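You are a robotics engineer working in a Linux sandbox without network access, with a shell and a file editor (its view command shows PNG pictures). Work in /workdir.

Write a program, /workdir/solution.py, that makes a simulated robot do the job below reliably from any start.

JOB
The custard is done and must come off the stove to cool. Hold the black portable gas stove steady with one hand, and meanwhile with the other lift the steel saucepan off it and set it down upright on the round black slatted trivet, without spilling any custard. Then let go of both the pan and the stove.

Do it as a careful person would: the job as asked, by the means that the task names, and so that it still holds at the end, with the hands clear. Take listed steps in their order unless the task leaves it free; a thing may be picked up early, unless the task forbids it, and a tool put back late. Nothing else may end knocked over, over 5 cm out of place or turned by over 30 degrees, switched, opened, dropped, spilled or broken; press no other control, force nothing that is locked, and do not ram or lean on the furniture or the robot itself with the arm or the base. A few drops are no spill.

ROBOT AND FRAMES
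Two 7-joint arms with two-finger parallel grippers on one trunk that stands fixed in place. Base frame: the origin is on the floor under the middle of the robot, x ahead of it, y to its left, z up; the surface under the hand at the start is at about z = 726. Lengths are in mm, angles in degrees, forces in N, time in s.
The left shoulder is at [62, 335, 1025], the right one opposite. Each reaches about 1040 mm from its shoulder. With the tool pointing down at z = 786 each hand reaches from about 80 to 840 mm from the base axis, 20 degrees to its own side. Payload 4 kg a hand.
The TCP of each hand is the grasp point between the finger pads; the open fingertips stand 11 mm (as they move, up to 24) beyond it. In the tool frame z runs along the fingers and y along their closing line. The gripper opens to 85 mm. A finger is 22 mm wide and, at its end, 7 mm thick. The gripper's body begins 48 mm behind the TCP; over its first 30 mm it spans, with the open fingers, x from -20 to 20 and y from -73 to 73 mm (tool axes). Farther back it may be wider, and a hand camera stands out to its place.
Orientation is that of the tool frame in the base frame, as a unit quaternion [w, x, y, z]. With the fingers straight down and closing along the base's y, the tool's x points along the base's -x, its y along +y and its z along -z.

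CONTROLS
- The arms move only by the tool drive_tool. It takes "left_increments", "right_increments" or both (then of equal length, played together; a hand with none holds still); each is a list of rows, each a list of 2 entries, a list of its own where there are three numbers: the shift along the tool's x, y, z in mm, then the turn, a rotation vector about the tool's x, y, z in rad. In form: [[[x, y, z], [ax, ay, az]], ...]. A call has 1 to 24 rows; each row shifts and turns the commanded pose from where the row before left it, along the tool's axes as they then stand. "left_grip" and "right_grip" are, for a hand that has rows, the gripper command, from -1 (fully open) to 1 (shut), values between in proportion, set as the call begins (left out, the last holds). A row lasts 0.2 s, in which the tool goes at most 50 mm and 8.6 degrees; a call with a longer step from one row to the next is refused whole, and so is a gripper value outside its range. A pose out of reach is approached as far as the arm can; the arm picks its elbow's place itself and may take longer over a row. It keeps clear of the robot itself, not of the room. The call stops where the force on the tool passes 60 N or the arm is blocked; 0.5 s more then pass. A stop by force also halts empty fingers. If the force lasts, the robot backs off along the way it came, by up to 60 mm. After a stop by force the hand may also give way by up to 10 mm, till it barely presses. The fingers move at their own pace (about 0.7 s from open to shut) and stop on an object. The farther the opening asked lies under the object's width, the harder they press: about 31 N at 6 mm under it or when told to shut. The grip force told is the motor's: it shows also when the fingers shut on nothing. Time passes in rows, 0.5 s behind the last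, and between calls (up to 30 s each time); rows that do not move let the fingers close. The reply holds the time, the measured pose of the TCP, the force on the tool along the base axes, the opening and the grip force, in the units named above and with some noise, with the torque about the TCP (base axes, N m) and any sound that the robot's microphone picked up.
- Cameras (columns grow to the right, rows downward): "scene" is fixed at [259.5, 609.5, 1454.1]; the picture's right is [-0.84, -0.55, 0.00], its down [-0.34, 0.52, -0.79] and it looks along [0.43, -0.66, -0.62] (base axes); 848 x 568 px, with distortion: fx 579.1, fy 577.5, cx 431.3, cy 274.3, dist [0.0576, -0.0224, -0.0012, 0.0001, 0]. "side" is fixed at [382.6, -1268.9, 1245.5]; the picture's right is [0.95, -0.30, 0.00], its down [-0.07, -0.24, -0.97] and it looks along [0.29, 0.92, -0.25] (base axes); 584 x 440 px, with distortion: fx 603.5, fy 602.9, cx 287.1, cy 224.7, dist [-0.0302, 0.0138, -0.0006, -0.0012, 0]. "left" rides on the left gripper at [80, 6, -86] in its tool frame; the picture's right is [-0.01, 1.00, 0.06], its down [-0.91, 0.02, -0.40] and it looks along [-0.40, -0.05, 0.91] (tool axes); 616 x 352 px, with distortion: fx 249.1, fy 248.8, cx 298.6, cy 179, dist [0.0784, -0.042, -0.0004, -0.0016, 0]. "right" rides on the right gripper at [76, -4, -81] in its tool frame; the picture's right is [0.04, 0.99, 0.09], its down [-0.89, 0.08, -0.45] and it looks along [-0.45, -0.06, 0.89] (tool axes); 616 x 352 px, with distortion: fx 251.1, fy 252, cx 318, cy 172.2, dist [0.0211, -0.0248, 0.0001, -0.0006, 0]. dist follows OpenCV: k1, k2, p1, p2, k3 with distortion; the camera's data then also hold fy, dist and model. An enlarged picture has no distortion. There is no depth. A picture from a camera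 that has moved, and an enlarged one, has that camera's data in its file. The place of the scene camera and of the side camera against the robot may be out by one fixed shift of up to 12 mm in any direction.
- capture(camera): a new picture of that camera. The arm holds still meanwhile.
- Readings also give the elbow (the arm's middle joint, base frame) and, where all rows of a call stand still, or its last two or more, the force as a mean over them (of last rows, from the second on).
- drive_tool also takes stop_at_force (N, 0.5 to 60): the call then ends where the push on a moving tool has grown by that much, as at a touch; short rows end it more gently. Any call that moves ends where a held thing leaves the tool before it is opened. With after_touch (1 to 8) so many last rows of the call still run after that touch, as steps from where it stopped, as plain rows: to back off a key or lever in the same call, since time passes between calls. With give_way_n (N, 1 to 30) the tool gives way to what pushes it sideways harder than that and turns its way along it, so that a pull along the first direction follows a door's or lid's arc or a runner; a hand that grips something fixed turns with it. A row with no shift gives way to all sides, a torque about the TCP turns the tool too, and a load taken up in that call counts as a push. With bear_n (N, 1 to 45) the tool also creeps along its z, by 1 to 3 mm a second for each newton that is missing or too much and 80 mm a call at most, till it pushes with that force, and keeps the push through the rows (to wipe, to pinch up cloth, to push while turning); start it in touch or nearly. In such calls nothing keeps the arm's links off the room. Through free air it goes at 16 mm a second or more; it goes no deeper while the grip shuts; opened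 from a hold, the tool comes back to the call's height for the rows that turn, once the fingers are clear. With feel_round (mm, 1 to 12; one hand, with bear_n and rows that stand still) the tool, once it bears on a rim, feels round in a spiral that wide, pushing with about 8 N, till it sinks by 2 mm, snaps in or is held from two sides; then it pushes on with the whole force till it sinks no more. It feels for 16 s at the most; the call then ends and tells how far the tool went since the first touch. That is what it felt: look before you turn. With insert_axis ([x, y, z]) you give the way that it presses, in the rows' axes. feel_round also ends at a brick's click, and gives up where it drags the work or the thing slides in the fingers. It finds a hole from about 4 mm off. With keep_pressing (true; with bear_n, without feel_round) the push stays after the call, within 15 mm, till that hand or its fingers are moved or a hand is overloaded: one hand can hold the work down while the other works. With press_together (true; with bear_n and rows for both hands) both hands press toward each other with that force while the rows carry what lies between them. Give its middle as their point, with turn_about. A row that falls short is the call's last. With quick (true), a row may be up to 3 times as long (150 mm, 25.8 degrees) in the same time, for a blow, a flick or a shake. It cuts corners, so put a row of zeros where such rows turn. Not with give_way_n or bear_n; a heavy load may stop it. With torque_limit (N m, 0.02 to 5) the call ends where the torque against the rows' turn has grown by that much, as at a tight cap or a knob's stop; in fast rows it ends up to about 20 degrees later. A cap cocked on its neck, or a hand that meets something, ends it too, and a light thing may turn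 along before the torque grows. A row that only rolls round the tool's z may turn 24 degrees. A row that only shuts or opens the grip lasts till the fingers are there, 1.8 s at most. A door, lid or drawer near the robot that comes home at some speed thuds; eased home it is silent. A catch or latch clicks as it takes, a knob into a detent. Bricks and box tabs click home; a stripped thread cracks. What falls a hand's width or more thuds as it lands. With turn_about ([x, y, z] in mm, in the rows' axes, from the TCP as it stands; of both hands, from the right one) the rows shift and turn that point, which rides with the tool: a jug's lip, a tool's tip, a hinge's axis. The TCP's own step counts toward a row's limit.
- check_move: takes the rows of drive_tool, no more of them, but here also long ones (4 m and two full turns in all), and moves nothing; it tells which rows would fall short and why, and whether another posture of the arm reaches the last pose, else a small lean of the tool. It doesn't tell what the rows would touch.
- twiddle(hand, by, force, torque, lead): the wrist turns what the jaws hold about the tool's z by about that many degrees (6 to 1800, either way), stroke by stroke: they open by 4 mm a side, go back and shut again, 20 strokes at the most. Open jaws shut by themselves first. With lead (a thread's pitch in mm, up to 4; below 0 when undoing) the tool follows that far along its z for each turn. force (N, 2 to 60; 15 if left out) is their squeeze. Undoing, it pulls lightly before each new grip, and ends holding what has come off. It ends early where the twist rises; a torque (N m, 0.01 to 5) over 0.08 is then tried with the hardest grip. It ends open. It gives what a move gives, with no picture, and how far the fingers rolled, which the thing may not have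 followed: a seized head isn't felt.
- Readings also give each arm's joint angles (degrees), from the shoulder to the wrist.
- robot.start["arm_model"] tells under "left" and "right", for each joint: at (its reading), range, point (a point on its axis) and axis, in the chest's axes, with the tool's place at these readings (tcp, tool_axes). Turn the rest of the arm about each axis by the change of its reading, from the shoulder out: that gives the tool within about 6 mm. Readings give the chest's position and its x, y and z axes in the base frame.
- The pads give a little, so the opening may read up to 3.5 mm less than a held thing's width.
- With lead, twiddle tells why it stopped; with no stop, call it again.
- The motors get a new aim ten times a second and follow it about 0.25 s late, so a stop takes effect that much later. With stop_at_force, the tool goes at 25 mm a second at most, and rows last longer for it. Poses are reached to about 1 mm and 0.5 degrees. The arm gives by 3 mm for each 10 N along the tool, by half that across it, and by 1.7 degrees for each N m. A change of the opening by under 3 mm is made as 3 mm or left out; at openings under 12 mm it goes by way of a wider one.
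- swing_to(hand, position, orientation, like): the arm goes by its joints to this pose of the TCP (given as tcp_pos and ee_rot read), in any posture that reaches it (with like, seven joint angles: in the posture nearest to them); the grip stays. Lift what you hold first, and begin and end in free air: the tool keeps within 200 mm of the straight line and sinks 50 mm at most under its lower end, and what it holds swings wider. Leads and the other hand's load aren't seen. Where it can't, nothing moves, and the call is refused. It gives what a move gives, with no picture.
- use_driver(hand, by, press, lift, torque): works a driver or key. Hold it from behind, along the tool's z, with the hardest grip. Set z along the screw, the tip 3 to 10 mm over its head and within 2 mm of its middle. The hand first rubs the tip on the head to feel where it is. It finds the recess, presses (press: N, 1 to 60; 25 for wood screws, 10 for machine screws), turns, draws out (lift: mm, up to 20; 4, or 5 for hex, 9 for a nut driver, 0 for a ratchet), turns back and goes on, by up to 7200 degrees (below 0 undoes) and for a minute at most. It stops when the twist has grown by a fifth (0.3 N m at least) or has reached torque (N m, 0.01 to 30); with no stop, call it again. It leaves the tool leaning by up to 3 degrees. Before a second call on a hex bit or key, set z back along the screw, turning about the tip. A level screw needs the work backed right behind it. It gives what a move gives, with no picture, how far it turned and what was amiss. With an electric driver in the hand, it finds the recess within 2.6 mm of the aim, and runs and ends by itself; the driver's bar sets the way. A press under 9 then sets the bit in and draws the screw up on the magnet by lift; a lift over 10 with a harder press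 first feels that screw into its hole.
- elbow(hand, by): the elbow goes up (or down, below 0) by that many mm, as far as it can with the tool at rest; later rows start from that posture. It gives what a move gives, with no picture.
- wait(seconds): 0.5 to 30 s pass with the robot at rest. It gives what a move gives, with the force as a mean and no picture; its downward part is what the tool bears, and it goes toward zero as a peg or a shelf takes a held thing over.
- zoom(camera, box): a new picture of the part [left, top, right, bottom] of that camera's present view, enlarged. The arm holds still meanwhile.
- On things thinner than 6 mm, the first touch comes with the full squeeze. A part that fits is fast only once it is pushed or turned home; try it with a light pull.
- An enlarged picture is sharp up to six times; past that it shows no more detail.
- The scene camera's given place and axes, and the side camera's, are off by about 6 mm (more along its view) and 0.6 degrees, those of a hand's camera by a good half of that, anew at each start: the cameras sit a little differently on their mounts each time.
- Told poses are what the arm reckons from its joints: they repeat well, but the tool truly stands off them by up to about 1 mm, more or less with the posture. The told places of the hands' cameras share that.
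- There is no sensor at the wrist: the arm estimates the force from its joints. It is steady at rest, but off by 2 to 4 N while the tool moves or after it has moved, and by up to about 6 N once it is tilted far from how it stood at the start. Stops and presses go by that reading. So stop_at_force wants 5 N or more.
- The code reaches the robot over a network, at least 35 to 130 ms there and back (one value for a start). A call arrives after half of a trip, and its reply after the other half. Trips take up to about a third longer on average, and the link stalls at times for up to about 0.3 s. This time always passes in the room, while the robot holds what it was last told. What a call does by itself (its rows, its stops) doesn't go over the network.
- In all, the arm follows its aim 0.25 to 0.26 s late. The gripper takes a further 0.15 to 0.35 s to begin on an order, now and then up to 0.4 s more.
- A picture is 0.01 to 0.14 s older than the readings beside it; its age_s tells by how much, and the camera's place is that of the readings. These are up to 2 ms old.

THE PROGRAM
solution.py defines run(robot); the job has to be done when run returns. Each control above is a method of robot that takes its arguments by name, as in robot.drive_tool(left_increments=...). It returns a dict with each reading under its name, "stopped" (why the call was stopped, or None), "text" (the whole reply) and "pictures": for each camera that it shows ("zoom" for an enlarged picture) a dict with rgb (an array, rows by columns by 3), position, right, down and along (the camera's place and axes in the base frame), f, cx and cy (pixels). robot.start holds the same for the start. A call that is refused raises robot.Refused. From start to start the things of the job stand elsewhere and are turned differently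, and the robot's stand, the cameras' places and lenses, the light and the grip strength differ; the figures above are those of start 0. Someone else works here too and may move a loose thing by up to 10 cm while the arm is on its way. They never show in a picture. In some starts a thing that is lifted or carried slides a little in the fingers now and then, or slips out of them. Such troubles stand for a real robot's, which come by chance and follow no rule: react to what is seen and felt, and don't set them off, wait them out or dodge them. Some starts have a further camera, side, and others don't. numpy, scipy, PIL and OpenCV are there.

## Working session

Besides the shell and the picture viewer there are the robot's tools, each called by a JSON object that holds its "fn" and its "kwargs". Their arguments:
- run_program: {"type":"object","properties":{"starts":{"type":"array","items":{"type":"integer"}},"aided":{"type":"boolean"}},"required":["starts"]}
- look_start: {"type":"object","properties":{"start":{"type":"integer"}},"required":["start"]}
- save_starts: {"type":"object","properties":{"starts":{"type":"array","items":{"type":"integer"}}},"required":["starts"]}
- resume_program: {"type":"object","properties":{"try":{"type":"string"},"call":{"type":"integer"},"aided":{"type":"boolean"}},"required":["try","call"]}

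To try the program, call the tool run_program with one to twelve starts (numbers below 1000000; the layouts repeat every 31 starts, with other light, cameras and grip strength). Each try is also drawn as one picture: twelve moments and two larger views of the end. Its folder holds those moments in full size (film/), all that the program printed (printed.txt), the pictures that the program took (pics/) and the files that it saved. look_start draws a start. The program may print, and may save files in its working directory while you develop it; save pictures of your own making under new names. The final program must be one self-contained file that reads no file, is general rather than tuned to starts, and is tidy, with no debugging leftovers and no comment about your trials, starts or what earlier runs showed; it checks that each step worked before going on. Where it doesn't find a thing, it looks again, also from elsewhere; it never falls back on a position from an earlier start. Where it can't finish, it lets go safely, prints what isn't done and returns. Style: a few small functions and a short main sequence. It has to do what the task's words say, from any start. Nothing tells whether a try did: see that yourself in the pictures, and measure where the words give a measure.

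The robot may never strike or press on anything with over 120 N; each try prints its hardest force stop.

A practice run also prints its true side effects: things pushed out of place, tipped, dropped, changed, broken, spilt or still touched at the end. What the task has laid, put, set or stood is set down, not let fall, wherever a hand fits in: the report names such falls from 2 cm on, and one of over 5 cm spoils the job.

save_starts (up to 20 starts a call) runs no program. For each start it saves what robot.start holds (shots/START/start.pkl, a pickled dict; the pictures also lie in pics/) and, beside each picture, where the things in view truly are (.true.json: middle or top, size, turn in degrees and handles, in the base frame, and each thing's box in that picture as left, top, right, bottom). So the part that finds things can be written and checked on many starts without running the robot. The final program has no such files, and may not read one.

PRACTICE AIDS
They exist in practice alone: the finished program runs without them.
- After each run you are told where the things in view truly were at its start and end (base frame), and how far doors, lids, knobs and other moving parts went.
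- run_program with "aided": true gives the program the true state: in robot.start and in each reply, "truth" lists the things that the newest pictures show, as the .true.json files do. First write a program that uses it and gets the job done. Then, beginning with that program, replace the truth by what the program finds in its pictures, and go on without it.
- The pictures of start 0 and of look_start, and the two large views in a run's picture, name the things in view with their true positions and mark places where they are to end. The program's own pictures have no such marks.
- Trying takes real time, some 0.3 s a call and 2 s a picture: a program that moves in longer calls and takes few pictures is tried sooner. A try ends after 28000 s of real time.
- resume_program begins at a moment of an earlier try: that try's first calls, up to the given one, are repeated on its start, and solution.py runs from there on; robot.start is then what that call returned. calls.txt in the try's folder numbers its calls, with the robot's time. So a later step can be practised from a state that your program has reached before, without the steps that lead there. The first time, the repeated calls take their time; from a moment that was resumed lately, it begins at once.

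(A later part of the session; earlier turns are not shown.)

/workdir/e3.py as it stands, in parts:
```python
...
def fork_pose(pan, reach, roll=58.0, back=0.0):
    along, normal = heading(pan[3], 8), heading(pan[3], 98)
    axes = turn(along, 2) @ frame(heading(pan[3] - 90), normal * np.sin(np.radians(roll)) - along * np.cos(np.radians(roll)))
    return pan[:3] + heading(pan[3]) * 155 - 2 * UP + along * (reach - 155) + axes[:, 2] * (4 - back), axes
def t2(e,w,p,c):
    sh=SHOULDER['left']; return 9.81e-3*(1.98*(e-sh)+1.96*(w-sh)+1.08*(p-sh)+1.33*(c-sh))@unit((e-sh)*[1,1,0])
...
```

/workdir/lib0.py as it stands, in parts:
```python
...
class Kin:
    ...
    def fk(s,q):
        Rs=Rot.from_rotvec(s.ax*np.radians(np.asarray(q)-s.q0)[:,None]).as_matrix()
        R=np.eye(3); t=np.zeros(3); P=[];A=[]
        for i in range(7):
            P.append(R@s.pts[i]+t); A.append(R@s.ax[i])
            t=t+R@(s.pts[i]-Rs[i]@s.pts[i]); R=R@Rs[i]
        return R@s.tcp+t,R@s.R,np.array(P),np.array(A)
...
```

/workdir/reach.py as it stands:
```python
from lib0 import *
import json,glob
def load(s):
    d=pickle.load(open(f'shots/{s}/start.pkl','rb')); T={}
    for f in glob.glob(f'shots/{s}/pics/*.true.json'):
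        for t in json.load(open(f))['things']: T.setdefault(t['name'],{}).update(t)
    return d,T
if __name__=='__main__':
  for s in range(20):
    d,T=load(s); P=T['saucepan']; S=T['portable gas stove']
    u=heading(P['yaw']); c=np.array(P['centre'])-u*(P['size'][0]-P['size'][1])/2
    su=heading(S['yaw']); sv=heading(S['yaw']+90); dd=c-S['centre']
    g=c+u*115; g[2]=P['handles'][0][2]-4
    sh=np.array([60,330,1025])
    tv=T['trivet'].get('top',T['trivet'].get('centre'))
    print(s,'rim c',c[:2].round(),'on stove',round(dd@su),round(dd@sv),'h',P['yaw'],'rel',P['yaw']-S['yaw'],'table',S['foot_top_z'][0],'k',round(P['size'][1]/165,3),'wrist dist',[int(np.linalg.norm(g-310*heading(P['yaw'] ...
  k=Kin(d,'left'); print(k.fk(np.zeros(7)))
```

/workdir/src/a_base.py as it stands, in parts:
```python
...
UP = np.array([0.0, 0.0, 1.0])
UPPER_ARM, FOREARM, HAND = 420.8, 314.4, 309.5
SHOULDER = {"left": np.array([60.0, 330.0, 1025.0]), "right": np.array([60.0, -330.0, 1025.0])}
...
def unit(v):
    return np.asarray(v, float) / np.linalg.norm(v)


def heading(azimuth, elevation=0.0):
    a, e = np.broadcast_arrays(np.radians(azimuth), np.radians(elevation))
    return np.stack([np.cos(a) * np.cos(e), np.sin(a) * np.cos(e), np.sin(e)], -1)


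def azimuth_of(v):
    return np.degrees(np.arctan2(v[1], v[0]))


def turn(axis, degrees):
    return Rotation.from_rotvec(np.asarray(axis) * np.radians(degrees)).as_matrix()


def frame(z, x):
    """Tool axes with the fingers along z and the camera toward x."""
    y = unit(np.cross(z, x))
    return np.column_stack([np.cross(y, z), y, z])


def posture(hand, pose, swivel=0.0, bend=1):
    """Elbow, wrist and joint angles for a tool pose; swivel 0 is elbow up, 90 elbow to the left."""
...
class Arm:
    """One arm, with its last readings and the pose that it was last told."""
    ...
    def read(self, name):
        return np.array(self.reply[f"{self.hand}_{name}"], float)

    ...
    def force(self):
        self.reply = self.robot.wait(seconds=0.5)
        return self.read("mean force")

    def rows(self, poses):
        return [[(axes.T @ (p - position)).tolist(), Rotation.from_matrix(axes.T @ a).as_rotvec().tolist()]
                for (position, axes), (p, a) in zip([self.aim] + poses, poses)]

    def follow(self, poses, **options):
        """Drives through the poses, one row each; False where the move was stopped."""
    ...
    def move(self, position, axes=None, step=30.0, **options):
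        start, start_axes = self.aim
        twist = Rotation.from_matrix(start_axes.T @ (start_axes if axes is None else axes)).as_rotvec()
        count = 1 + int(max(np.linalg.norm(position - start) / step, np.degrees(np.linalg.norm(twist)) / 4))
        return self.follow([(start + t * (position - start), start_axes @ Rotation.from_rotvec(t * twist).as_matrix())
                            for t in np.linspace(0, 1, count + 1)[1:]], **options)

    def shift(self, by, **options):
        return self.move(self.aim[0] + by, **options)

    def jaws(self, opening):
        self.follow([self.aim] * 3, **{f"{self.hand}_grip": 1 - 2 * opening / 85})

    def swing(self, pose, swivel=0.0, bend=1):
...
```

```bash
cd /workdir && cut -c1-330 runs/009_start18/log.txt
```

```text
touch   9.6 STOP stopped in row 13 (right hand): the force on the tool changed by as much as was asked; the commanded pose now lies on the row's line, as far along as the tool got p [ 451.8   85.7 1058.9] lag [0. 0. 0.] 0.0 F [-0.1, 0.3, 0.0] op 85.3 0.1 q [ 18  23 -21  77   8  82 141] e [ 214  286 1414] t2 20.3 RF 1.8
touch dz [-0.3  0.2 -4.2] [-31.8  47.8 -49.9  99.1  52.5  35.9 158.9]
hold    11.1  p [ 451.4   85.7 1059.1] lag [-0.4  0.   0.2] 0.0 F [-0.2, 0.3, 0.0] op 85.3 0.1 q [ 18  23 -21  77   8  82 141] e [ 214  286 1414] t2 20.3 RF 12.6
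swing   22.6  p [ 848.3 -119.7 1064.7] lag [-0.4 -0.7  0.1] 0.3 F [0.3, -0.7, 1.2] op 72.4 0.1 q [ 54  80  84  70  13 -57 -36] e [ 314    1 1094] t2 38.5 RF 10.5
pre     24.2  p [ 848.5 -119.1  934.9] lag [-0.2 -0.1  0.3] 0.3 F [0.5, -0.4, 1.2] op 72.4 0.0 q [ 53  92  80  69  -2 -58 -26] e [ 321    0 1006] t2 38.7 RF 11.0
in      27.2  p [ 893.6 -159.1  932.9] lag [ 0.1 -0.2  0.4] 0.4 F [1.4, -1.3, -0.8] op 72.4 0.2 q [ 47  92  79  51  -2 -45 -25] e [ 354   29 1003] t2 42.3 RF 11.0
grip    30.9  p [ 892.7 -159.3  932.4] lag [-0.8 -0.4 -0.1] 1.6 F [-0.6, -1.0, 0.0] op 47.2 16.6 q [ 47  91  75  50  -1 -46 -33] e [ 356   31 1011] t2 42.3 RF 10.6
plan 48.0 110 30 33.81937611259338
turn    39.7  p [ 695.3 -101.2  934.1] lag [-0.4 -0.1 -0.4] 1.0 F [0.1, -1.5, -4.4] op 47.9 18.7 q [ 83 104 106  60 -29  47 -39] e [123 -72 915] t2 33.8 RF 10.6
lift    42.3  p [ 695.4 -100.2  959.7] lag [-0.3  0.9 -4.8] 3.8 F [0.7, -2.9, -12.0] op 47.5 15.9 q [ 83 101 105  61 -28  46 -36] e [122 -77 938] t2 33.8 RF 11.0
lift    46.1  p [ 695.6 -102.8 1114.9] lag [-0.1 -1.7 -4.6] 3.7 F [1.3, -0.7, -11.6] op 47.5 15.7 q [ 82  87 108  58 -26  48 -24] e [ 130  -85 1043] t2 34.4 RF 11.5
hub     50.2  p [ 587.9   -8.9 1116.6] lag [ 0.4 -1.  -2.9] 3.6 F [0.7, -1.9, -11.9] op 47.5 15.8 q [100  88 110  94 -34  34  -8] e [   0  -87 1033] t2 24.2 RF 10.8
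elbow   51.1  p [ 586.8   -9.3 1116.5] lag [-0.7 -1.4 -3. ] 3.6 F [0.9, -1.5, -11.5] op 47.5 15.4 q [100  88 109  94 -34  34  -8] e [   0  -87 1033] t2 24.2 RF 10.8
time: 51.1
left_tcp_pos: [586.8, -9.3, 1116.5]
left_ee_rot: [-0.351, 0.711, -0.127, 0.596]
left_wrist_force: [0.9, -1.5, -11.5]
left_torque: [2.48, 0.
0 [642. 508. 852.] [-17.  80.  -0.  62. 104. -99.   3.] 29.9 {'truth': [{'name': 'portable gas stove', 'centre': [757.0, -310.0, 779.0], 'size': [350.0, 283.0, 95.0], 'yaw': -114.0, 'tilt': 0, 'foot_top_z': [731.0, 826.0]}, {'name': 'saucepan', 'centre': [618.0, -106.0, 1074.0], 'size': [319.0, 167.0, 106.0], 'yaw': 111.0, 'tilt
10 [587. 534. 852.] [-21.  76.  -0.  74. 100. -94.  11.] 28.6 {'left hand would fall short': 'row 11, 12 (row 11: joint 6, 7 at its end (1 is at the shoulder); short by 187.0 mm and 0.0 degrees; another posture of the arm reaches the last pose)', 'truth': [{'name': 'portable gas stove', 'centre': [757.0, -310.0, 779.0], 'size': 
20 [528. 549. 852.] [-25.  73.  -0.  86.  95. -90.  19.] 27.1 {'left hand would fall short': 'row 11, 12 (row 11: joint 6, 7 at its end (1 is at the shoulder); short by 230.0 mm and 0.0 degrees; another posture of the arm reaches the last pose)', 'truth': [{'name': 'portable gas stove', 'centre': [757.0, -310.0, 779.0], 'size': 
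30 [467. 554. 852.] [-29.  71.   0.  97.  89. -88.  28.] 25.6 {'left hand would fall short': 'row 11, 12 (row 11: joint 6, 7 at its end (1 is at the shoulder); short by 256.0 mm and 0.0 degrees; another posture of the arm reaches the last pose)', 'truth': [{'name': 'portable gas stove', 'centre': [757.0, -310.0, 779.0], 'size': 
40 [406. 548. 852.] [-32.  70.   0. 107.  82. -88.  38.] 24.0 {'left hand would fall short': 'row 11, 12 (row 11: joint 6, 7 at its end (1 is at the shoulder); short by 276.0 mm and 0.0 degrees; another posture of the arm reaches the last pose)', 'truth': [{'name': 'portable gas stove', 'centre': [757.0, -310.0, 779.0], 'size': 
50 [347. 531. 852.] [-35.  71.  -0. 118.  75. -90.  48.] 22.5 {'left hand would fall short': 'row 10, 11, 12 (row 10: joint 6, 7 at its end (1 is at the shoulder); short by 14.0 mm and 3.0 degrees; another posture of the arm reaches the last pose)', 'truth': [{'name': 'portable gas stove', 'centre': [757.0, -310.0, 779.0], 'size
60 [292. 505. 852.] [-37.  73.  -0. 128.  68. -96.  59.] 21.1 {'left hand would fall short': 'row 6, 7, 8, 9, 10, 11, 12 (row 6: joint 4, 6 at its end (1 is at the shoulder); short by 12.0 mm and 2.0 degrees; another posture of the arm reaches the last pose)', 'truth': [{'name': 'portable gas stove', 'centre': [757.0, -310.0, 77
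70 [242. 469. 852.] [ -37.   79.   -0.  137.   61. -107.   71.] 19.9 {'left hand would fall short': 'row 6, 7, 8, 9, 10, 11, 12 (row 6: joint 4 at its end (1 is at the shoulder); short by 23.0 mm and 3.0 degrees; another posture of the arm reaches the last pose)', 'truth': [{'name': 'portable gas stove', 'centre': [757.0, -310.0
80 [199. 426. 852.] [ -35.   88.   -0.  145.   57. -123.   82.] 19.0 {'left hand would fall short': 'row 6, 7, 8, 9, 10, 11, 12 (row 6: joint 3, 4 at its end (1 is at the shoulder); short by 17.0 mm and 1.0 degrees; no clear posture reaches the last pose from here; it does with the tool turned by [-2.0, -9.0, -12.0] degrees abou
90 [165. 375. 852.] [ -23.  101.    0.  152.   52. -150.   88.] 18.7 {'left hand would fall short': 'row 6, 7, 8, 9, 10, 11, 12 (row 6: joint 4 at its end (1 is at the shoulder); short by 9.0 mm and 0.0 degrees; no clear posture reaches the last pose from here; it does with the tool turned by [0.0, -9.0, -12.0] degrees about the
100 [139. 320. 852.] [   7.  111.   -0.  155.  -71. -161.  -30.] 18.7 {'left hand would fall short': 'row 7, 8, 9, 10, 11, 12 (row 7: joint 3, 4 at its end (1 is at the shoulder); short by 29.0 mm and 1.0 degrees; no clear posture reaches the last pose from here; it does with the tool turned by [2.0, -4.0, 30.0] degrees about th
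110 [124. 261. 852.] [  47.  106.   -0.  154.  -84. -112.  -38.] 16.8 {'left hand would fall short': 'row 8, 9, 10, 11, 12 (row 8: joint 3, 4 at its end (1 is at the shoulder); short by 43.0 mm and 0.0 degrees; no clear posture reaches the last pose from here; it does with the tool turned by [1.0, -2.0, 15.0] degrees about the b
120 [119. 200. 852.] [ 66.  93.   0. 148. -91. -84. -22.] 15.8 {'left hand would fall short': 'row 9, 10, 11, 12 (row 9: joint 3, 4 at its end (1 is at the shoulder); short by 44.0 mm and 1.0 degrees; no clear posture reaches the last pose from here; it does with the tool turned by [-4.0, 8.0, 12.0] degrees about the base axes)'
130 [125. 139. 852.] [  71.   82.    0.  141. -105.  -74.   -1.] 16.2 {'left hand would fall short': 'row 10, 11, 12 (row 10: joint 3, 4 at its end (1 is at the shoulder); short by 22.0 mm and 1.0 degrees; another posture of the arm reaches the last pose)', 'truth': [{'name': 'portable gas stove', 'centre': [757.0, -310.0, 779.0
140 [142.  80. 852.] [  72.   75.    0.  132. -118.  -74.   16.] 17.2 {'left hand would fall short': "row 11, 12 (row 11: the arm would meet the robot's body; short by 227.0 mm and 0.0 degrees; another posture of the arm reaches the last pose)", 'truth': [{'name': 'portable gas stove', 'centre': [757.0, -310.0, 779.0], 'size': [
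150 [168.  25. 852.] [  71.   72.   -0.  122. -130.  -79.   29.] 18.6 {'left hand would fall short': "row 11, 12 (row 11: the arm would meet the robot's body; short by 232.0 mm and 0.0 degrees; another posture of the arm reaches the last pose)", 'truth': [{'name': 'portable gas stove', 'centre': [757.0, -310.0, 779.0], 'size': [
160 [204. -25. 852.] [  68.   70.    0.  112. -138.  -86.   38.] 20.2 {'left hand would fall short': "row 11, 12 (row 11: the arm would meet the robot's body; short by 219.0 mm and 0.0 degrees; another posture of the arm reaches the last pose)", 'truth': [{'name': 'portable gas stove', 'centre': [757.0, -310.0, 779.0], 'size': [
170 [247. -68. 852.] [  65.   71.   -0.  102. -145.  -94.   44.] 21.9 {'left hand would fall short': "row 11, 12 (row 11: the arm would meet the robot's body; short by 177.0 mm and 0.0 degrees; another posture of the arm reaches the last pose)", 'truth': [{'name': 'portable gas stove', 'centre': [757.0, -310.0, 779.0], 'size': [
180 [ 298. -102.  852.] [  61.   72.   -0.   91. -151. -103.   48.] 23.6 {'left hand would fall short': "row 11, 12 (row 11: the arm would meet the robot's body; short by 77.0 mm and 0.0 degrees; another posture of the arm reaches the last pose)", 'truth': [{'name': 'portable gas stove', 'centre': [757.0, -310.0, 779.0], 'size':
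190 [ 353. -128.  852.] [  57.   75.   -0.   79. -156. -112.   50.] 25.3 {'truth': [{'name': 'portable gas stove', 'centre': [757.0, -310.0, 779.0], 'size': [350.0, 283.0, 95.0], 'yaw': -114.0, 'tilt': 0, 'foot_top_z': [731.0, 826.0]}, {'name': 'saucepan', 'centre': [618.0, -106.0, 1074.0], 'size': [319.0, 167.0, 106.0], 'yaw': 
200 [ 412. -143.  852.] [  53.   78.   -0.   67. -161. -121.   51.] 27.0 {'left hand would fall short': 'row 10, 11, 12 (row 10: joint 6 at its end (1 is at the shoulder); short by 3.0 mm and 4.0 degrees; no clear posture reaches the last pose from here; it does with the tool turned by [-2.0, -1.0, -15.0] degrees about the base 
210 [ 473. -148.  852.] [  49.   82.   -0.   55. -166. -130.   49.] 28.5 {'left hand would fall short': 'row 8, 9, 10, 11, 12 (row 8: joint 6 at its end (1 is at the shoulder); short by 8.0 mm and 5.0 degrees; no clear posture reaches the last pose from here; it does with the tool turned by [-3.0, -3.0, -30.0] degrees about the 
220 [ 534. -142.  852.] [  45.   87.    0.   40. -172. -140.   46.] 29.8 {'left hand would fall short': 'row 7, 8, 9, 10, 11, 12 (row 7: joint 6 at its end (1 is at the shoulder); short by 13.0 mm and 9.0 degrees; no clear posture reaches the last pose from here)', 'truth': [{'name': 'portable gas stove', 'centre': [757.0, -310.
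230 [ 593. -125.  852.] [  41.   94.   -0.   22.  178. -152.   39.] 30.9 {'left hand would fall short': 'row 6, 7, 8, 9, 10, 11, 12 (row 6: joint 6 at its end (1 is at the shoulder); short by 14.0 mm and 8.0 degrees; no clear posture reaches the last pose from here)', 'truth': [{'name': 'portable gas stove', 'centre': [757.0, -3
240 [648. -99. 852.] [  36.  103.   -0.    2.  158. -162.   19.] 31.7 {'left hand would fall short': 'row 5, 6, 7, 8, 9, 10, 11, 12 (row 5: joint 6 at its end (1 is at the shoulder); short by 9.0 mm and 5.0 degrees; no clear posture reaches the last pose from here)', 'truth': [{'name': 'portable gas stove', 'centre': [757.0, -31
250 [698. -63. 852.] [  32.  102.   -0.    2.  143. -160.    4.] 32.6 {'left hand would fall short': 'row 5, 6, 7, 8, 9, 10, 11, 12 (row 5: joint 6 at its end (1 is at the shoulder); short by 20.0 mm and 12.0 degrees; no clear posture reaches the last pose from here)', 'truth': [{'name': 'portable gas stove', 'centre': [757.0, -
260 [741. -20. 852.] [  27.  102.   -0.    2.  131. -157.   -7.] 33.2 {'left hand would fall short': 'row 4, 5, 6, 7, 8, 9, 10, 11, 12 (row 4: joint 6 at its end (1 is at the shoulder); short by 8.0 mm and 4.0 degrees; no clear posture reaches the last pose from here)', 'truth': [{'name': 'portable gas stove', 'centre': [757.0, 
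```

View /workdir/runs/009_start18/film.png

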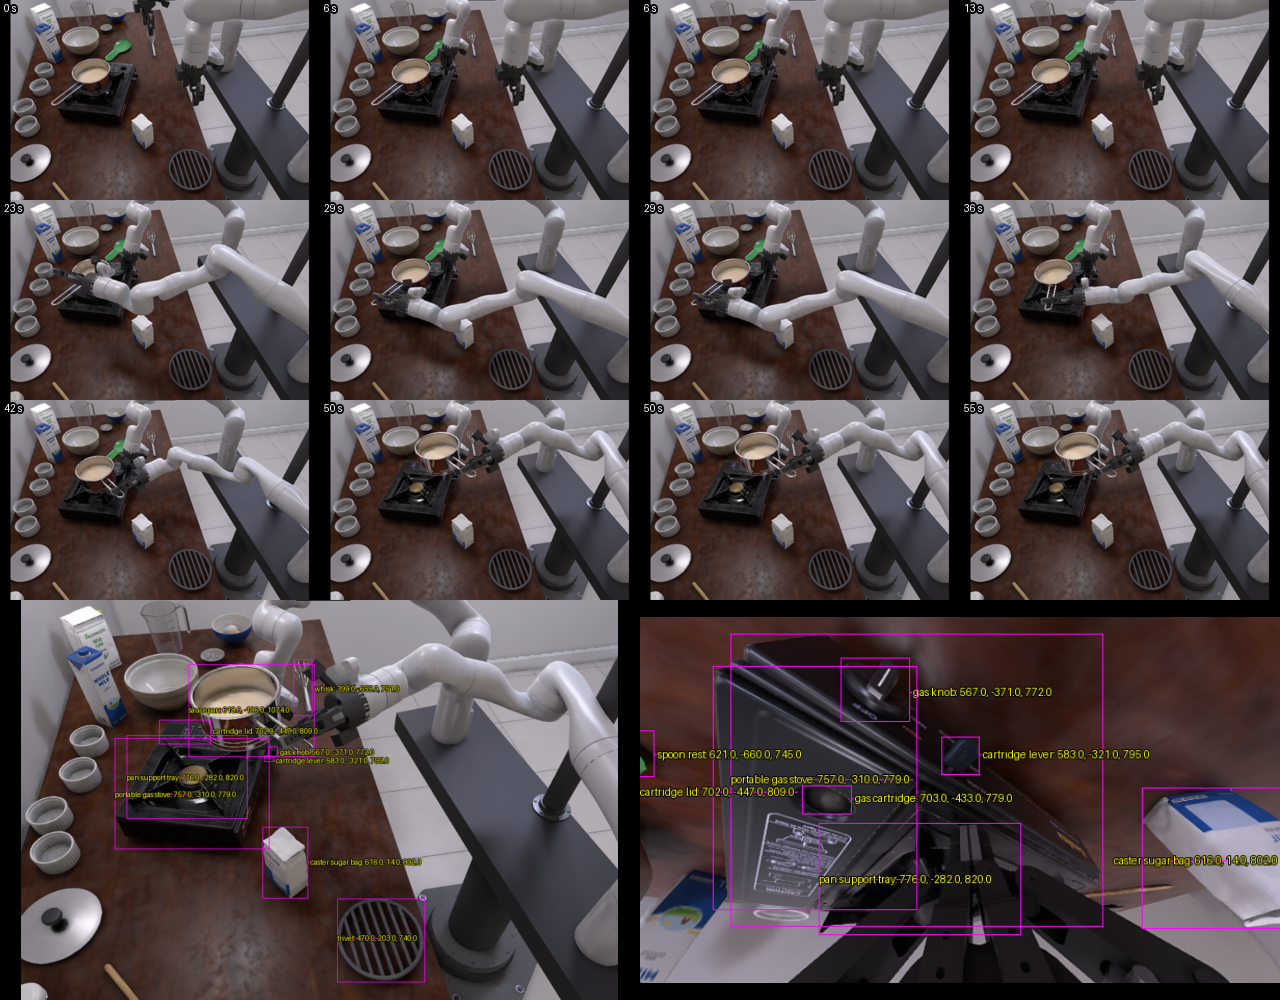

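```bash
cd /workdir && cut -c1-200 runs/009_start18/calls.txt | sed -n 12,21p; cat > e4.py <<'E'
def run(robot):
    for by in (300,100,40,40,-40,100,100,100):
        o=robot.elbow(hand='left',by=by)
        print(by,o['time'],o['left_elbow'],o['left_joint angles'],o['stopped'],{k:v for k,v in o.items() if not k.startswith(('left_','right_','chest','t'))})
E
cp e4.py solution.py
```

```text
12 32.1 s wait
13 36.2 s drive_tool
14 39.7 s drive_tool
15 42.3 s drive_tool
16 46.1 s drive_tool
17 50.2 s drive_tool
18 51.1 s elbow
19 51.2 s check_move
20 51.4 s check_move
21 51.5 s check_move
```

{"fn": "resume_program", "kwargs": {"try": "009_start18", "call": 17}}

```text
start 18: the program ran to its end; ended at 59 s after 8 calls; force stops 0; side effects: stove is still touched; saucepan is still touched; picture: runs/010_start18/film.png
truly, at the start (base frame, mm): portable gas stove middle [757.0, -310.0, 779.0], turned -114.0 degrees; saucepan middle [825.0, -229.0, 892.0], turned 48.0 degrees; trivet top [470.0, 203.0, 749.0], turned 87.0 degrees; cartridge lever middle [583.0, -321.0, 795.0], slid to 0.0 (shut 0.0, open 23.0); gas knob middle [567.0, -371.0, 772.0], turned to 0.0 degrees (shut 0.0, open 160.0); caster sugar bag middle [616.0, 14.0, 802.0], turned 116.0 degrees; trivet middle [470.0, 203.0, 740.0], turned 87.0 degrees; cartridge lid middle [702.0, -447.0, 809.0], turned to -0.0 degrees (shut 0.0, open 100.0); gas cartridge middle [702.0, -433.0, 779.0], turned 66.0 degrees; pan support tray middle [776.0, -283.0, 820.0], turned -114.0 degrees; whisk middle [399.0, -655.0, 751.0], turned -98.0 degrees
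truly, at the end (base frame, mm): portable gas stove middle [757.0, -310.0, 779.0], turned -114.0 degrees; saucepan middle [618.0, -106.0, 1075.0], turned 112.0 degrees; trivet top [470.0, 203.0, 749.0], turned 87.0 degrees; cartridge lever middle [583.0, -321.0, 795.0], slid to 0.1 (shut 0.0, open 23.0); gas knob middle [567.0, -371.0, 772.0], turned to 0.0 degrees (shut 0.0, open 160.0); pan support tray middle [776.0, -282.0, 820.0], turned -114.0 degrees; cartridge lid middle [702.0, -447.0, 809.0], turned to -0.0 degrees (shut 0.0, open 100.0); gas cartridge middle [703.0, -433.0, 779.0], turned 66.0 degrees; caster sugar bag middle [616.0, 14.0, 802.0], turned 116.0 degrees; spoon rest middle [621.0, -660.0, 745.0], turned -137.0 degrees; whisk middle [399.0, -655.0, 751.0], turned -98.0 degrees; trivet middle [470.0, 203.0, 740.0], turned 87.0 degrees
truly, parts that move: cartridge lever slides from 0 (shut) to 23 (open) mm: 0 at the start, 0 to 0.1 on the way, 0.1 at the end; gas knob turns from 0 (shut) to 160 (open) degrees: 0 at the start, 0 to 0 on the way, 0 at the end; cartridge lid turns from 0 (shut) to 100 (open) degrees: -0 at the start, -0 to -0 on the way, -0 at the end; dial turns from 0 (shut) to 355 (open) degrees: 0 at the start, 0 to 0 on the way, 0 at the end
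300 51.1 [0.1, -86.9, 1032.9] [100.1, 88.0, 109.4, 93.6, -34.3, 33.5, -7.9] None {'stopped': None, 'left hand out of reach, approached as far as the arm can': 'row 1', 'pictures': {}}
100 52.0 [0.1, -86.9, 1032.9] [100.1, 88.0, 109.4, 93.6, -34.3, 33.5, -7.8] None {'stopped': None, 'left hand out of reach, approached as far as the arm can': 'row 1', 'pictures': {}}
40 53.0 [0.1, -86.9, 1032.9] [100.1, 88.0, 109.4, 93.6, -34.3, 33.5, -7.8] None {'stopped': None, 'left hand out of reach, approached as far as the arm can': 'row 1', 'pictures': {}}
40 53.9 [0.1, -86.9, 1032.9] [100.1, 88.0, 109.4, 93.6, -34.3, 33.5, -7.8] None {'stopped': None, 'left hand out of reach, approached as far as the arm can': 'row 1', 'pictures': {}}
-40 56.0 [14.1, -88.1, 995.0] [98.2, 93.3, 116.3, 93.5, -46.4, 38.4, 0.5] None {'stopped': None, 'pictures': {}}
100 57.5 [-1.0, -87.2, 1032.9] [100.2, 88.1, 109.2, 93.6, -33.7, 33.4, -8.8] None {'stopped': None, 'left hand out of reach, approached as far as the arm can': 'row 1', 'pictures': {}}
100 58.4 [-0.0, -87.1, 1033.0] [100.1, 88.1, 109.2, 93.5, -33.8, 33.5, -8.8] None {'stopped': None, 'left hand out of reach, approached as far as the arm can': 'row 1', 'pictures': {}}
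100 59.3 [-0.0, -87.1, 1033.0] [100.1, 88.1, 109.2, 93.5, -33.8, 33.5, -8.8] None {'stopped': None, 'left hand out of reach, approached as far as the arm can': 'row 1', 'pictures': {}}
```

```bash
cd /workdir && cat > sim1.py <<'E'
from reach import *
exec(open('src/a_base.py').read()); exec(open('e3.py').read())
d,T=load(18); K=Kin(d,'left'); P=T['saucepan']; k=P['size'][1]/165
h=P['yaw']; c=np.array(P['centre'])-heading(h)*(P['size'][0]-P['size'][1])/2; c[2]=P['handles'][0][2]+2
pan=np.r_[c,h]; r=172*k; sh=SHOULDER['left']; toward=unit((sh-c)*[1,1,0])
def ik(p,R,q,W,lam):
    q=q.copy()
    for _ in range(30):
        tp,tR,Pp,A=K.fk(q); e=np.r_[p-tp,300*Rot.from_matrix(R@tR.T).as_rotvec()]
        if np.linalg.norm(e)<0.2: break
        J=np.vstack([np.cross(A,tp-Pp).T,300*A.T])
        q+=np.degrees(W*(J.T@np.linalg.solve((J*W)@J.T+lam*np.eye(6),e)))
    return q
for W,lam in ((np.ones(7),400),(np.ones(7),4000)):
    q=np.array([47,91,75,50,-1,-46,-33.]); a=pan
    b=np.r_[c+toward*30+UP*2,110]; b2=b+[0,0,185,0]; b3=b2+np.r_[toward*(np.linalg.norm((b2[:3]-sh)[:2])-770),0]
    for x in (b,b2,b3):
        for t in np.linspace(0,1,30): q=ik(*fork_pose(a+t*(x-a),r),q,W,lam)
        print(q,K.fk(q)[2][3]); a=x
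for sw in (-40,-55,-70,-85,-100,-115):
    print(sw,['%.1f'%t2(*posture('left',fork_pose(np.r_[b[:3],hh],r),sw,-1)[:2],fork_pose(np.r_[b[:3],hh],r)[0],b[:3]) for hh in (80,90,100,110,120)])
print(d['arm_model']['left'].keys(), d.keys())
E
python sim1.py
```

```text
[ 83.  103.7 105.4  59.9 -28.   46.9 -39.9] [123.1 -72.6 919. ]
[ 82.5  86.2 107.1  58.6 -24.5  47.6 -25.3] [ 128.5  -84.8 1047. ]
[101.   84.9 105.3  93.9 -24.9  30.6 -15.8] [  -6.6  -84.5 1056.1]
[ 83.1 103.4 104.7  59.9 -27.1  46.6 -40.4] [122.4 -73.3 921.3]
[ 82.6  85.8 106.4  58.6 -23.4  47.4 -25.8] [ 127.8  -84.8 1049.3]
[101.   84.5 104.8  93.8 -23.7  30.4 -16.8] [  -7.2  -84.2 1059. ]
-40 ['36.4', '35.5', '35.4', '36.2', '38.0']
-55 ['35.2', '34.2', '34.2', '35.2', '37.3']
-70 ['34.2', '33.2', '33.2', '34.3', '36.8']
-85 ['33.5', '32.5', '32.5', '33.8', '36.5']
-100 ['33.2', '32.3', '32.3', '33.7', '36.4']
-115 ['33.4', '32.5', '32.6', '33.9', '36.6']
dict_keys(['at', 'range', 'point', 'axis', 'slides', 'tcp', 'tool_axes']) dict_keys(['stopped', 'text', 'time', 'left_tcp_pos', 'left_ee_rot', 'left_wrist_force', 'left_torque', 'left_opening', 'left_finger_force', 'left_joint angles', 'left_elbow', 'right_tcp_pos', 'right_ee_rot', 'right_wrist_force', 'right_torque', 'right_opening', 'right_finger_force', 'right_joint angles', 'right_elbow', 'chest position', 'chest axes', 'pictures', 'arm_model'])
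```

```bash
cd /workdir && cat > sim2.py <<'E'
from reach import *
import sys
exec(open('src/a_base.py').read()); exec(open('e3.py').read())
d,T=load(18); K=Kin(d,'left'); sh=SHOULDER['left']; r=172
def ik(p,R,q):
    q=q.copy()
    for _ in range(30):
        tp,tR,Pp,A=K.fk(q); e=np.r_[p-tp,300*Rot.from_matrix(R@tR.T).as_rotvec()]
        if np.linalg.norm(e)<0.5: break
        J=np.vstack([np.cross(A,tp-Pp).T,300*A.T])
        q+=np.degrees((J.T@np.linalg.solve(J@J.T+400*np.eye(6),e)))
    return q,np.linalg.norm(e)
def go(q,a,b,n=15,back=(0,0),roll=(58,58)):
    m=99;t=0;j=0
    for s in np.linspace(0,1,n):
        x=a+s*(b-a); ps=fork_pose(x,r,roll[0]+s*(roll[1]-roll[0]),back[0]+s*(back[1]-back[0])); q,e=ik(*ps,q)
        mm=np.minimum(q-K.lim[:,0],K.lim[:,1]-q)
        if e>1: mm[3]=-e
        if mm.min()<m: m=mm.min(); j=mm.argmin()+1
        t=max(t,t2(K.fk(q)[2][3],ps[0]-HAND*ps[1][:,2],ps[0],x[:3]))
    return q,m,j,t
def raise_elbow(q,ps):
    for _ in range(80):
        tp,tR,Pp,A=K.fk(q); J=np.vstack([np.cross(A,tp-Pp).T,300*A.T]); n=np.linalg.svd(J)[2][-1]
        g=np.cross(A[:3],Pp[3]-Pp[:3])[:,2]@n[:3]
        if abs(g)<10: break
        q,e=ik(*ps,q+np.sign(g)*n*4)
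    return q
if __name__=='__main__':
  rng=np.random.default_rng(0); s0=float(sys.argv[1]); hub=eval(sys.argv[2])
  for i in range(24):
    c=np.array([rng.uniform(720,860),rng.uniform(-290,-30),rng.uniform(890,940)]); h=rng.uniform(35,90); pan=np.r_[c,h]
    toward=unit((sh-c)*[1,1,0]); hm=max(h,azimuth_of(-toward)+136)
    for hh,dd in [(x,0) for x in np.arange(h,hm,3)]+[(hm,x) for x in (0,10,20,30)]:
        b=np.r_[c+toward*dd+UP*2,hh]; ps=fork_pose(b,r); e,w,q=posture('left',ps,-80,-1)
        if t2(e,w,ps[0],b[:3])<32: break
    p,R=fork_pose(pan,r,45,60); q,e=ik(p+UP*130,R,posture('left',(p+UP*130,R),s0,-1)[2])
    q,*_=go(q,pan+[0,0,130,0],pan,5,(60,60),(45,45)); q,m0,j0,_=go(q,pan,pan,5,(60,0),(45,58))
    q,m1,j1,_=go(q,pan,b); q1=q; b2=b+[0,0,185,0]; q,m2,j2,t=go(q,b,b2,6)
    H=np.array([hub[0],hub[1],b2[2],hub[2]]); q,m3,j3,t3=go(q,b2,H); e3=K.fk(q)[2][3]; q3=q
    q=raise_elbow(q,fork_pose(H,r))
    print(pan.round(),'%d %d'%(hh,dd),'m %d'%min(m0,m1,m2,m3),'t %.1f %.1f'%(t,t3),q1[4:].round(),q3[4:].round(),e3.round(),q.round())
E
python sim2.py -70 670,-10,60
```

```text
[ 809. -220.  892.   36.] 99 30 m -9 t 31.7 31.7 [-62.  22. -14.] [ 29. -71.  -1.] [ 313.  173. 1322.] [ 11.  38.   8. 109.  30. -61.  20.]
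[834. -53. 920.  75.] 87 0 m 35 t 32.5 31.5 [-21. -39. -18.] [ 29. -76. -18.] [ 300.  104. 1286.] [ 11.  35.   8. 108.  31. -57.  17.]
[796. -47. 931.  35.] 77 0 m 32 t 32.9 31.4 [ -9. -56. -17.] [ 30. -76. -20.] [ 296.  101. 1288.] [ 12.  34.  10. 107.  32. -56.  15.]
[ 840. -281.  926.   45.] 97 30 m -8 t 36.5 36.5 [-46.  27. -27.] [ 32. -67.  -2.] [ 292.  186. 1345.] [ 12.  35.  10. 108.  32. -57.  16.]
[ 841. -149.  905.   58.] 104 20 m 15 t 31.4 31.4 [-58.  20. -14.] [ 30. -69.  -1.] [ 305.  178. 1331.] [ 10.  37.   8. 108.  30. -59.  19.]
[ 724. -258.  924.   71.] 82 0 m 33 t 31.5 31.1 [-34. -16. -16.] [ 30. -74. -15.] [ 297.  119. 1301.] [ 12.  35.  10. 108.  31. -57.  16.]
[ 806. -190.  940.   89.] 101 10 m 20 t 31.7 31.7 [-56.  18. -11.] [ 33. -63.  -1.] [ 284.  202. 1357.] [ 12.  33.  10. 107.  33. -55.  15.]
[ 816. -121.  924.   56.] 89 0 m 36 t 32.1 31.3 [-32. -26. -11.] [ 30. -73. -13.] [ 296.  132. 1311.] [ 11.  35.   9. 108.  32. -57.  17.]
[ 739. -102.  916.   52.] 67 0 m 31 t 32.9 31.3 [ -6. -65. -20.] [ 27. -79. -24.] [ 306.   80. 1257.] [ 10.  36.   7. 108.  31. -57.  18.]
[788. -59. 937.  55.] 75 0 m 34 t 32.8 31.3 [ -8. -57. -20.] [ 30. -76. -22.] [ 294.   96. 1284.] [ 12.  33.  10. 107.  32. -55.  15.]
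[ 800. -206.  920.   54.] 100 20 m 19 t 31.1 31.1 [-53.  17. -15.] [ 31. -69.  -4.] [ 296.  173. 1336.] [ 10.  35.   8. 108.  31. -57.  18.]
[775. -59. 901.  69.] 75 0 m 35 t 32.3 30.9 [-12. -59. -20.] [ 25. -81. -23.] [ 313.   77. 1247.] [ 10.  37.   6. 108.  30. -59.  20.]
[732. -74. 929.  48.] 66 0 m 25 t 32.4 30.6 [ -2. -70. -21.] [ 28. -79. -26.] [ 300.   79. 1262.] [ 11.  34.   9. 107.  32. -56.  16.]
[ 843. -275.  907.   43.] 98 30 m -108 t 40.3 39.9 [-11.  90. -65.] [-12.  39. -57.] [ 377.  581. 1142.] [   6.   37.  176. -108.   26.   55. -152.]
[783. -83. 902.  38.] 76 0 m 33 t 33.0 31.5 [-15. -54. -14.] [ 26. -78. -17.] [ 310.   99. 1272.] [ 11.  37.   8. 109.  30. -59.  19.]
[ 777. -238.  895.   67.] 97 20 m 15 t 31.2 31.2 [-55.  19. -18.] [ 28. -73.  -5.] [ 312.  153. 1312.] [ 11.  38.   8. 109.  30. -60.  20.]
[ 762. -115.  900.   87.] 86 0 m 34 t 29.6 28.9 [-29. -35. -16.] [ 26. -79. -18.] [ 311.   95. 1267.] [ 11.  38.   9. 109.  30. -60.  19.]
[ 771. -263.  921.   86.] 96 30 m 33 t 32.4 31.8 [-106.  -24.   66.] [ 32. -65.   1.] [ 295.  203. 1350.] [ 10.  35.   7. 108.  31. -57.  18.]
[782. -42. 915.  58.] 76 0 m 33 t 32.4 30.8 [-10. -60. -18.] [ 27. -78. -21.] [ 305.   89. 1268.] [ 12.  36.   9. 108.  31. -58.  17.]
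[807. -31. 937.  60.] 81 0 m 36 t 32.2 30.7 [-11. -52. -19.] [ 30. -75. -21.] [ 292.  103. 1292.] [ 12.  33.  11. 107.  32. -55.  15.]
[ 826. -161.  916.   78.] 103 10 m 20 t 31.4 31.4 [-45.  16. -22.] [ 30. -71.  -7.] [ 299.  154. 1323.] [ 10.  36.   7. 108.  31. -57.  18.]
[778. -99. 926.  86.] 86 0 m 35 t 30.1 28.9 [-22. -37. -20.] [ 29. -76. -20.] [ 298.  100. 1284.] [ 12.  35.  10. 108.  32. -57.  16.]
[ 736. -100.  936.   88.] 88 0 m 29 t 27.5 28.3 [-24. -36. -20.] [ 30. -74. -19.] [ 292.  108. 1296.] [ 11.  33.   9. 107.  32. -55.  16.]
[722. -65. 939.  88.] 87 0 m 23 t 26.5 28.2 [-20. -44. -23.] [ 30. -76. -22.] [ 293.   97. 1287.] [ 12.  33.  10. 107.  33. -55.  15.]
```

```bash
cd /workdir && cat > sim3.py <<'E'
from sim2 import *
for z in (890,940):
  H=np.array([640,0,z+185,60.]); qh,e=ik(*fork_pose(H,r),np.array([11,35,8,108,31,-57,17.])); qh=raise_elbow(qh,fork_pose(H,r))
  for x,y in [(390,80),(390,220),(390,370),(400,520),(470,80),(470,250),(470,520),(600,100),(600,500),(710,250),(720,500)]:
    out=[]
    for hp in range(-20,231,10):
        b=np.array([x,y,H[2],hp]); q,m,j,t=go(qh,H,b,12); c=b-[0,0,275,0]
        if m<5: continue
        q,m2,j2,t_=go(q,b,c,5); q,m3,j3,_=go(q,c,c,3,(0,45),(58,45))
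        if min(m,m2,m3)>=5: out.append('%d%s'%(hp,'*' if max(t,t_)>32.5 else ''))
    print(z,x,y,' '.join(out))
E
python sim3.py
```

```text
890 390 80 -20 -10 0 10 20 30
890 390 220 0 10 20 30 40 50
890 390 370 40 50
890 400 520 
890 470 80 -20* -10 0 10 20 30 40
890 470 250 0 10 20 30 40 50
890 470 520 50 60 70
890 600 100 10* 20* 30 40 50 60 120 130 140 150 160
890 600 500 50* 60* 70 80 90
890 710 250 30* 40* 50* 60* 70 80 90 100 110 120 130 140 150 160 170
890 720 500 60* 70* 80* 90* 100 110 120 130 140 150 160 170 180 190 200
940 390 80 -20 -10 0 10 20 30 40
940 390 220 0 10 20 30 40 50
940 390 370 40 50 60
940 400 520 
940 470 80 -20* -10 0 10 20 30 40
940 470 250 0 10 20 30 40 50
940 470 520 50 60 70
940 600 100 10* 20* 30 40 50 60 120 130 140 150
940 600 500 40* 50* 60* 70 80 90
940 710 250 30* 40* 50* 60* 70 80 90 100 110 120 130 140 150 160 170
940 720 500 60* 70* 80* 90* 100 110 120 130 140 150 160 170 180 190 200
```

```bash
cd /workdir && cat > src/c_plan.py <<'E'


# ---------------------------------------------------------------- planning

def fork_pose(pan, reach, roll=HOLD_ROLL, back=0.0):
    """Tool pose with one finger under the handle and the other over it, farther out."""
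    along, normal = heading(pan[3], HANDLE_SLOPE), heading(pan[3], HANDLE_SLOPE + 90)
    fingers = heading(pan[3] - 90)
    axes = turn(along, 2) @ frame(fingers, turn(fingers, 90 - roll) @ normal)
    return handle_point(pan, reach) + axes[:, 2] * (4 - back), axes


def to_polar(pan):
    way = pan[:2] - SHOULDER["left"][:2]
    return np.array([np.linalg.norm(way), azimuth_of(way), pan[2], pan[3] - azimuth_of(way)])


def from_polar(distance, azimuth, height, yaw):
    return np.array([*(SHOULDER["left"] + distance * heading(azimuth))[:2], height, yaw + azimuth])


def between(a, b, share):
    """Pan pose part way from a to b, on an arc round the left shoulder."""
    return from_polar(*((1 - share) * to_polar(a) + share * to_polar(b)))


def shoulder_load(pan, reach, swivel):
    """Torque in N m that arm and pan put on the joint that lifts the left arm."""
    pose = fork_pose(pan, reach)
    elbow, wrist, _ = posture("left", pose, swivel)
    levers = np.array([elbow, wrist, pose[0], pan[:3]])[:, :2] - SHOULDER["left"][:2]
    return 9.81e-3 * np.array([1.98, 1.96, 1.08, 1.33]) @ levers @ unit(levers[0])


def clearance(room, pose, swivel):
    """Least distance from the left hand and forearm to the things on the table."""
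    elbow, wrist, _ = posture("left", pose, swivel)
    centres = np.vstack([pose[0] + HAND_BALLS[:, :3] @ pose[1].T, np.linspace(wrist, elbow, 6)])
    return np.min(room(centres) - np.r_[HAND_BALLS[:, 3], [52] * 6])


def lifting_pose(pan, reach):
    """Where to turn and draw the pan on the stove so that the shoulder can lift it."""
    distance, azimuth, height, yaw = to_polar(pan)
    best_yaw = max(yaw, 136)
    for new_yaw, draw in [(y, 0) for y in np.arange(yaw, best_yaw, 3)] + [(best_yaw, d) for d in (0, 10, 20, 30)]:
        option = from_polar(distance - draw, azimuth, height + 2, new_yaw)
        if shoulder_load(option, reach, -80) < 31:
            break
    return option
E
cat > e5.py <<'E'
np.set_printoptions(precision=1,suppress=True,linewidth=250)
def truth(o):
    T={}
    for t in o['truth']: T.setdefault(t['name'],{}).update(t)
    return T
def t2(e,w,p,c):
    sh=SHOULDER['left']; return 9.81e-3*(1.98*(e-sh)+1.96*(w-sh)+1.08*(p-sh)+1.33*(c-sh))@unit((e-sh)*[1,1,0])
def run(robot):
    import pickle
    f=open('log.txt','w'); out={}
    L,Rt=Arm(robot,'left'),Arm(robot,'right'); T=truth(robot.start); P=T['saucepan']; S=T['portable gas stove']; k=P['size'][1]/165
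    h=P['yaw']; c=np.array(P['centre'])-heading(h)*(P['size'][0]-P['size'][1])/2; c[2]=P['handles'][0][2]+2
    pan=np.r_[c,h]; sh=SHOULDER['left']; table=S['centre'][2]-S['size'][2]/2
    r=next((r for r in (172*k,155*k) if np.linalg.norm(posture('left',fork_pose(pan,r))[1]-sh)<718),138*k)
    tv=np.array(T['trivet'].get('top',T['trivet'].get('centre'))); tv[2]=table+17*k
    def room(X):
        d=np.full(len(X),999.)
        for n,t in T.items():
            if n in('saucepan','trivet') or 'centre' not in t: continue
            l=np.abs((X-t['centre'])@turn(UP,t['yaw']))-np.array(t['size'])/2
            d=np.minimum(d,np.linalg.norm(np.maximum(l,0),axis=1))
        return d
    off=fork_pose(pan,r)[1].T@(c-fork_pose(pan,r)[0])
    def log(t,a=L):
        o=a.reply; L.reply=o; p,R=L.pose()
        print(t.ljust(6),'STOP '+o['stopped'][:60] if o['stopped'] else '',[x for x in o if 'reach' in x] or '','p',p.round(),'lag %.1f'%(p-L.aim[0])[2],'F',o['left_wrist_force'],'op',o['left_opening'],o['left_finger_force'],'q',np.round(o['left_joint angles']).astype(int),'t2 %.1f'%t2(np.array(o['left_elbow']),p-HAND*R[:,2],p,p+R@off),'RF',o['right_wrist_force'][2],file=f,flush=True)
    def snap(name):
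        for cam in robot.start['pictures']:
            if cam=='right': continue
            o=robot.capture(camera=cam); out[name+cam]=o['pictures'][cam]; out.setdefault(name+'T',{}).update(truth(o))
        out[name+'pose']=L.pose()
    su=heading(S['yaw']); sv=heading(S['yaw']+90)
    spot=np.array(S['centre'])+su*50*k-sv*122*k; spot[2]=table+88*k+23
    az=azimuth_of(spot-SHOULDER['right'])+60; Rh=frame(heading(az,-70),-heading(az))
    Rt.jaws(0); Rt.swing((spot+UP*150,Rh),-25); Rt.move(spot+UP*25); Rt.move(spot-UP*20,step=3,stop_at_force=7)
    print('touch dz',Rt.pose()[0]-spot,Rt.read('joint angles'),file=f)
    Rt.follow([Rt.aim]*4,bear_n=12,keep_pressing=True)
    L.jaws(72)
    p,R=fork_pose(pan,r,45,60); L.swing((p+UP*130,R),-70,-1)
    L.move(p,R); log('pre')
    L.move(*fork_pose(pan,r,45),step=15,stop_at_force=12)
    L.move(*fork_pose(pan,r)); L.jaws(46); log('grip'); F0=L.force(); snap('grip')
    def carry(a,b,roll=(61,61),step=12,**o):
        n=3+int(max(np.linalg.norm((b-a)[:3])/step,abs(b-a)[3]/2.5)); calls=(n+23)//24; n=-(-n//calls)
        for i in range(calls):
            ts=(i+(1-np.cos(np.linspace(0,np.pi,n+1)[1:]))/2)/calls
            if not L.follow([fork_pose(between(a,b,t),r,roll[0]+t*(roll[1]-roll[0])) for t in ts],**o): break
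        return b
    b=lifting_pose(pan,r)
    print('plan',pan,b,r,min(clearance(room,fork_pose(between(pan,b,t),r),-70) for t in (0,.3,.6,1)),file=f)
    a=carry(pan,b,(58,58)); log('turn')
    a=carry(a,a+[0,0,30,0],(58,61),step=4)
    a=carry(a,a+[0,0,155,0]); log('lift')
    a=carry(a,from_polar(665,to_polar(a)[1]+5,a[2],90)); log('hub')
    L.reply=robot.elbow(hand='left',by=300); log('elbow'); snap('hub')
    rimz=c[2]-107*k+17*k; opts=[]
    D,phi,_,_=to_polar(np.r_[tv,0])
    for rho in range(10,230,8):
        goal=from_polar(D,phi,rimz,rho); ps=fork_pose(goal,r); pb=fork_pose(goal,r,45,45)
        q=np.array([posture('left',x,0,-1)[2] for x in (ps,pb,fork_pose(np.r_[goal[:2],a[2],goal[3]],r))])
        margin=min(145-q[:,3].max(),117-np.abs(q[:,5]).max(),q[:,3].min()-25)
        cl=min(clearance(room,ps,0),clearance(room,pb,0)); t=shoulder_load(goal,r,0)
        if margin>2: opts.append((min(cl,70)+min(margin,15)*2-15*max(0,t-30.5)-abs(rho-80)*.1,rho,cl,margin,t))
    opts.sort(reverse=True)
    for sc,rho,cl,mg,t in opts:
        goal=from_polar(D,phi,rimz,rho); way=[a]+([from_polar(max(D,665),phi,a[2],rho)] if rho>110 else [])+[from_polar(D,phi,a[2],rho)]
        poses=[fork_pose(between(x,y,t),r) for x,y in zip(way,way[1:]) for t in np.linspace(.125,1,8)]+[fork_pose(goal,r),fork_pose(goal,r,45,45)]
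        o=robot.check_move(left_increments=L.rows(poses))
        print('opt',np.array([sc,rho,cl,mg,t]),o.get('left hand would fall short','')[:80],file=f)
        if 'left hand would fall short' not in o: break
    for b in way[1:]: a=carry(a,b); log('over')
    snap('high')
    a=carry(a,goal+[0,0,110,0]); snap('mid')
    a=carry(a,goal+[0,0,25,0]); log('low'); L.force(); snap('low')
    for dz in range(14,-5,-3):
        L.move(*fork_pose(goal+[0,0,dz,0],r,59.5),step=2); log('dz%d'%dz)
    L.move(*fork_pose(goal,r,58),step=2); log('flat')
    L.jaws(72); L.move(*fork_pose(goal,r,45)); log('open')
    L.move(*fork_pose(goal,r,45,45),step=8); L.shift(UP*150); log('up')
    Rt.shift(UP*150)
    pickle.dump(out,open('views.pkl','wb'))
E
cat > src/tmpc.py <<'E'
HOLD_ROLL, HANDLE_SLOPE = 58.0, 8.0
HAND_BALLS = np.array([[0, 45, -15, 22], [0, -45, -15, 22], [0, 48, -65, 30], [0, -48, -65, 30], [-48, 0, -110, 34],
                       [75, 0, -110, 45], [0, 0, -120, 46], [0, 0, -180, 48], [0, 0, -245, 46]], float)
def handle_point(pan, reach):
    return pan[:3] + heading(pan[3]) * 155 - 2 * UP + heading(pan[3], HANDLE_SLOPE) * (reach - 155)
E
cat src/a_base.py src/tmpc.py src/c_plan.py e5.py > solution.py; python - <<'E'
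exec(open('/workdir/solution.py').read())
a=fork_pose(np.array([780,-200,920,70.]),170)
exec(open('/workdir/e3.py').read())
b=fork_pose(np.array([780,-200,920,70.]),170); print(a[0]-b[0],np.abs(a[1]-b[1]).max())
for spot in ([590,-330,800],[740,-100,850],[740,-200,850]):
  spot=np.array(spot,float); az=azimuth_of(spot-SHOULDER['right'])+60; Rh=frame(heading(az,-70),-heading(az))
  for dz in (0,150): print(posture('right',(spot+UP*dz,Rh),-25))
E
```

```text
[0. 0. 0.] 1.1102230246251565e-16
(array([ 322.9, -495.6, 1308.8]), array([ 537.1, -421.7, 1090.8]), array([ 32.2,  47.6,  34.6,  97.7, -11.3,  33.1, 120.1]))
(array([ 254.8, -474.5, 1368.9]), array([ 537.1, -421.7, 1240.8]), array([ 36.6,  35.2,  42.1,  88.6,  -6.3,  54.1, 121.2]))
(array([ 435.4, -316.9, 1214.7]), array([ 719.2, -203.8, 1140.8]), array([ -2. ,  63.2,  27.8,  44.7,  -7.1,  66.3, 117.1]))
(array([ 422. , -290.3, 1235.8]), array([ 719.2, -203.8, 1290.8]), array([ -6.3,  59.9,  27. ,  22. ,  -5.9,  90.5, 119.2]))
(array([ 418.3, -382.5, 1239.3]), array([ 705.2, -300. , 1140.8]), array([  8.3,  59.4,  28.9,  54.2,  -7.4,  61.2, 117.7]))
(array([ 397.5, -362.3, 1274.2]), array([ 705.2, -300. , 1290.8]), array([  5.5,  53.7,  29. ,  36.8,  -5.8,  82.9, 120. ]))
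```

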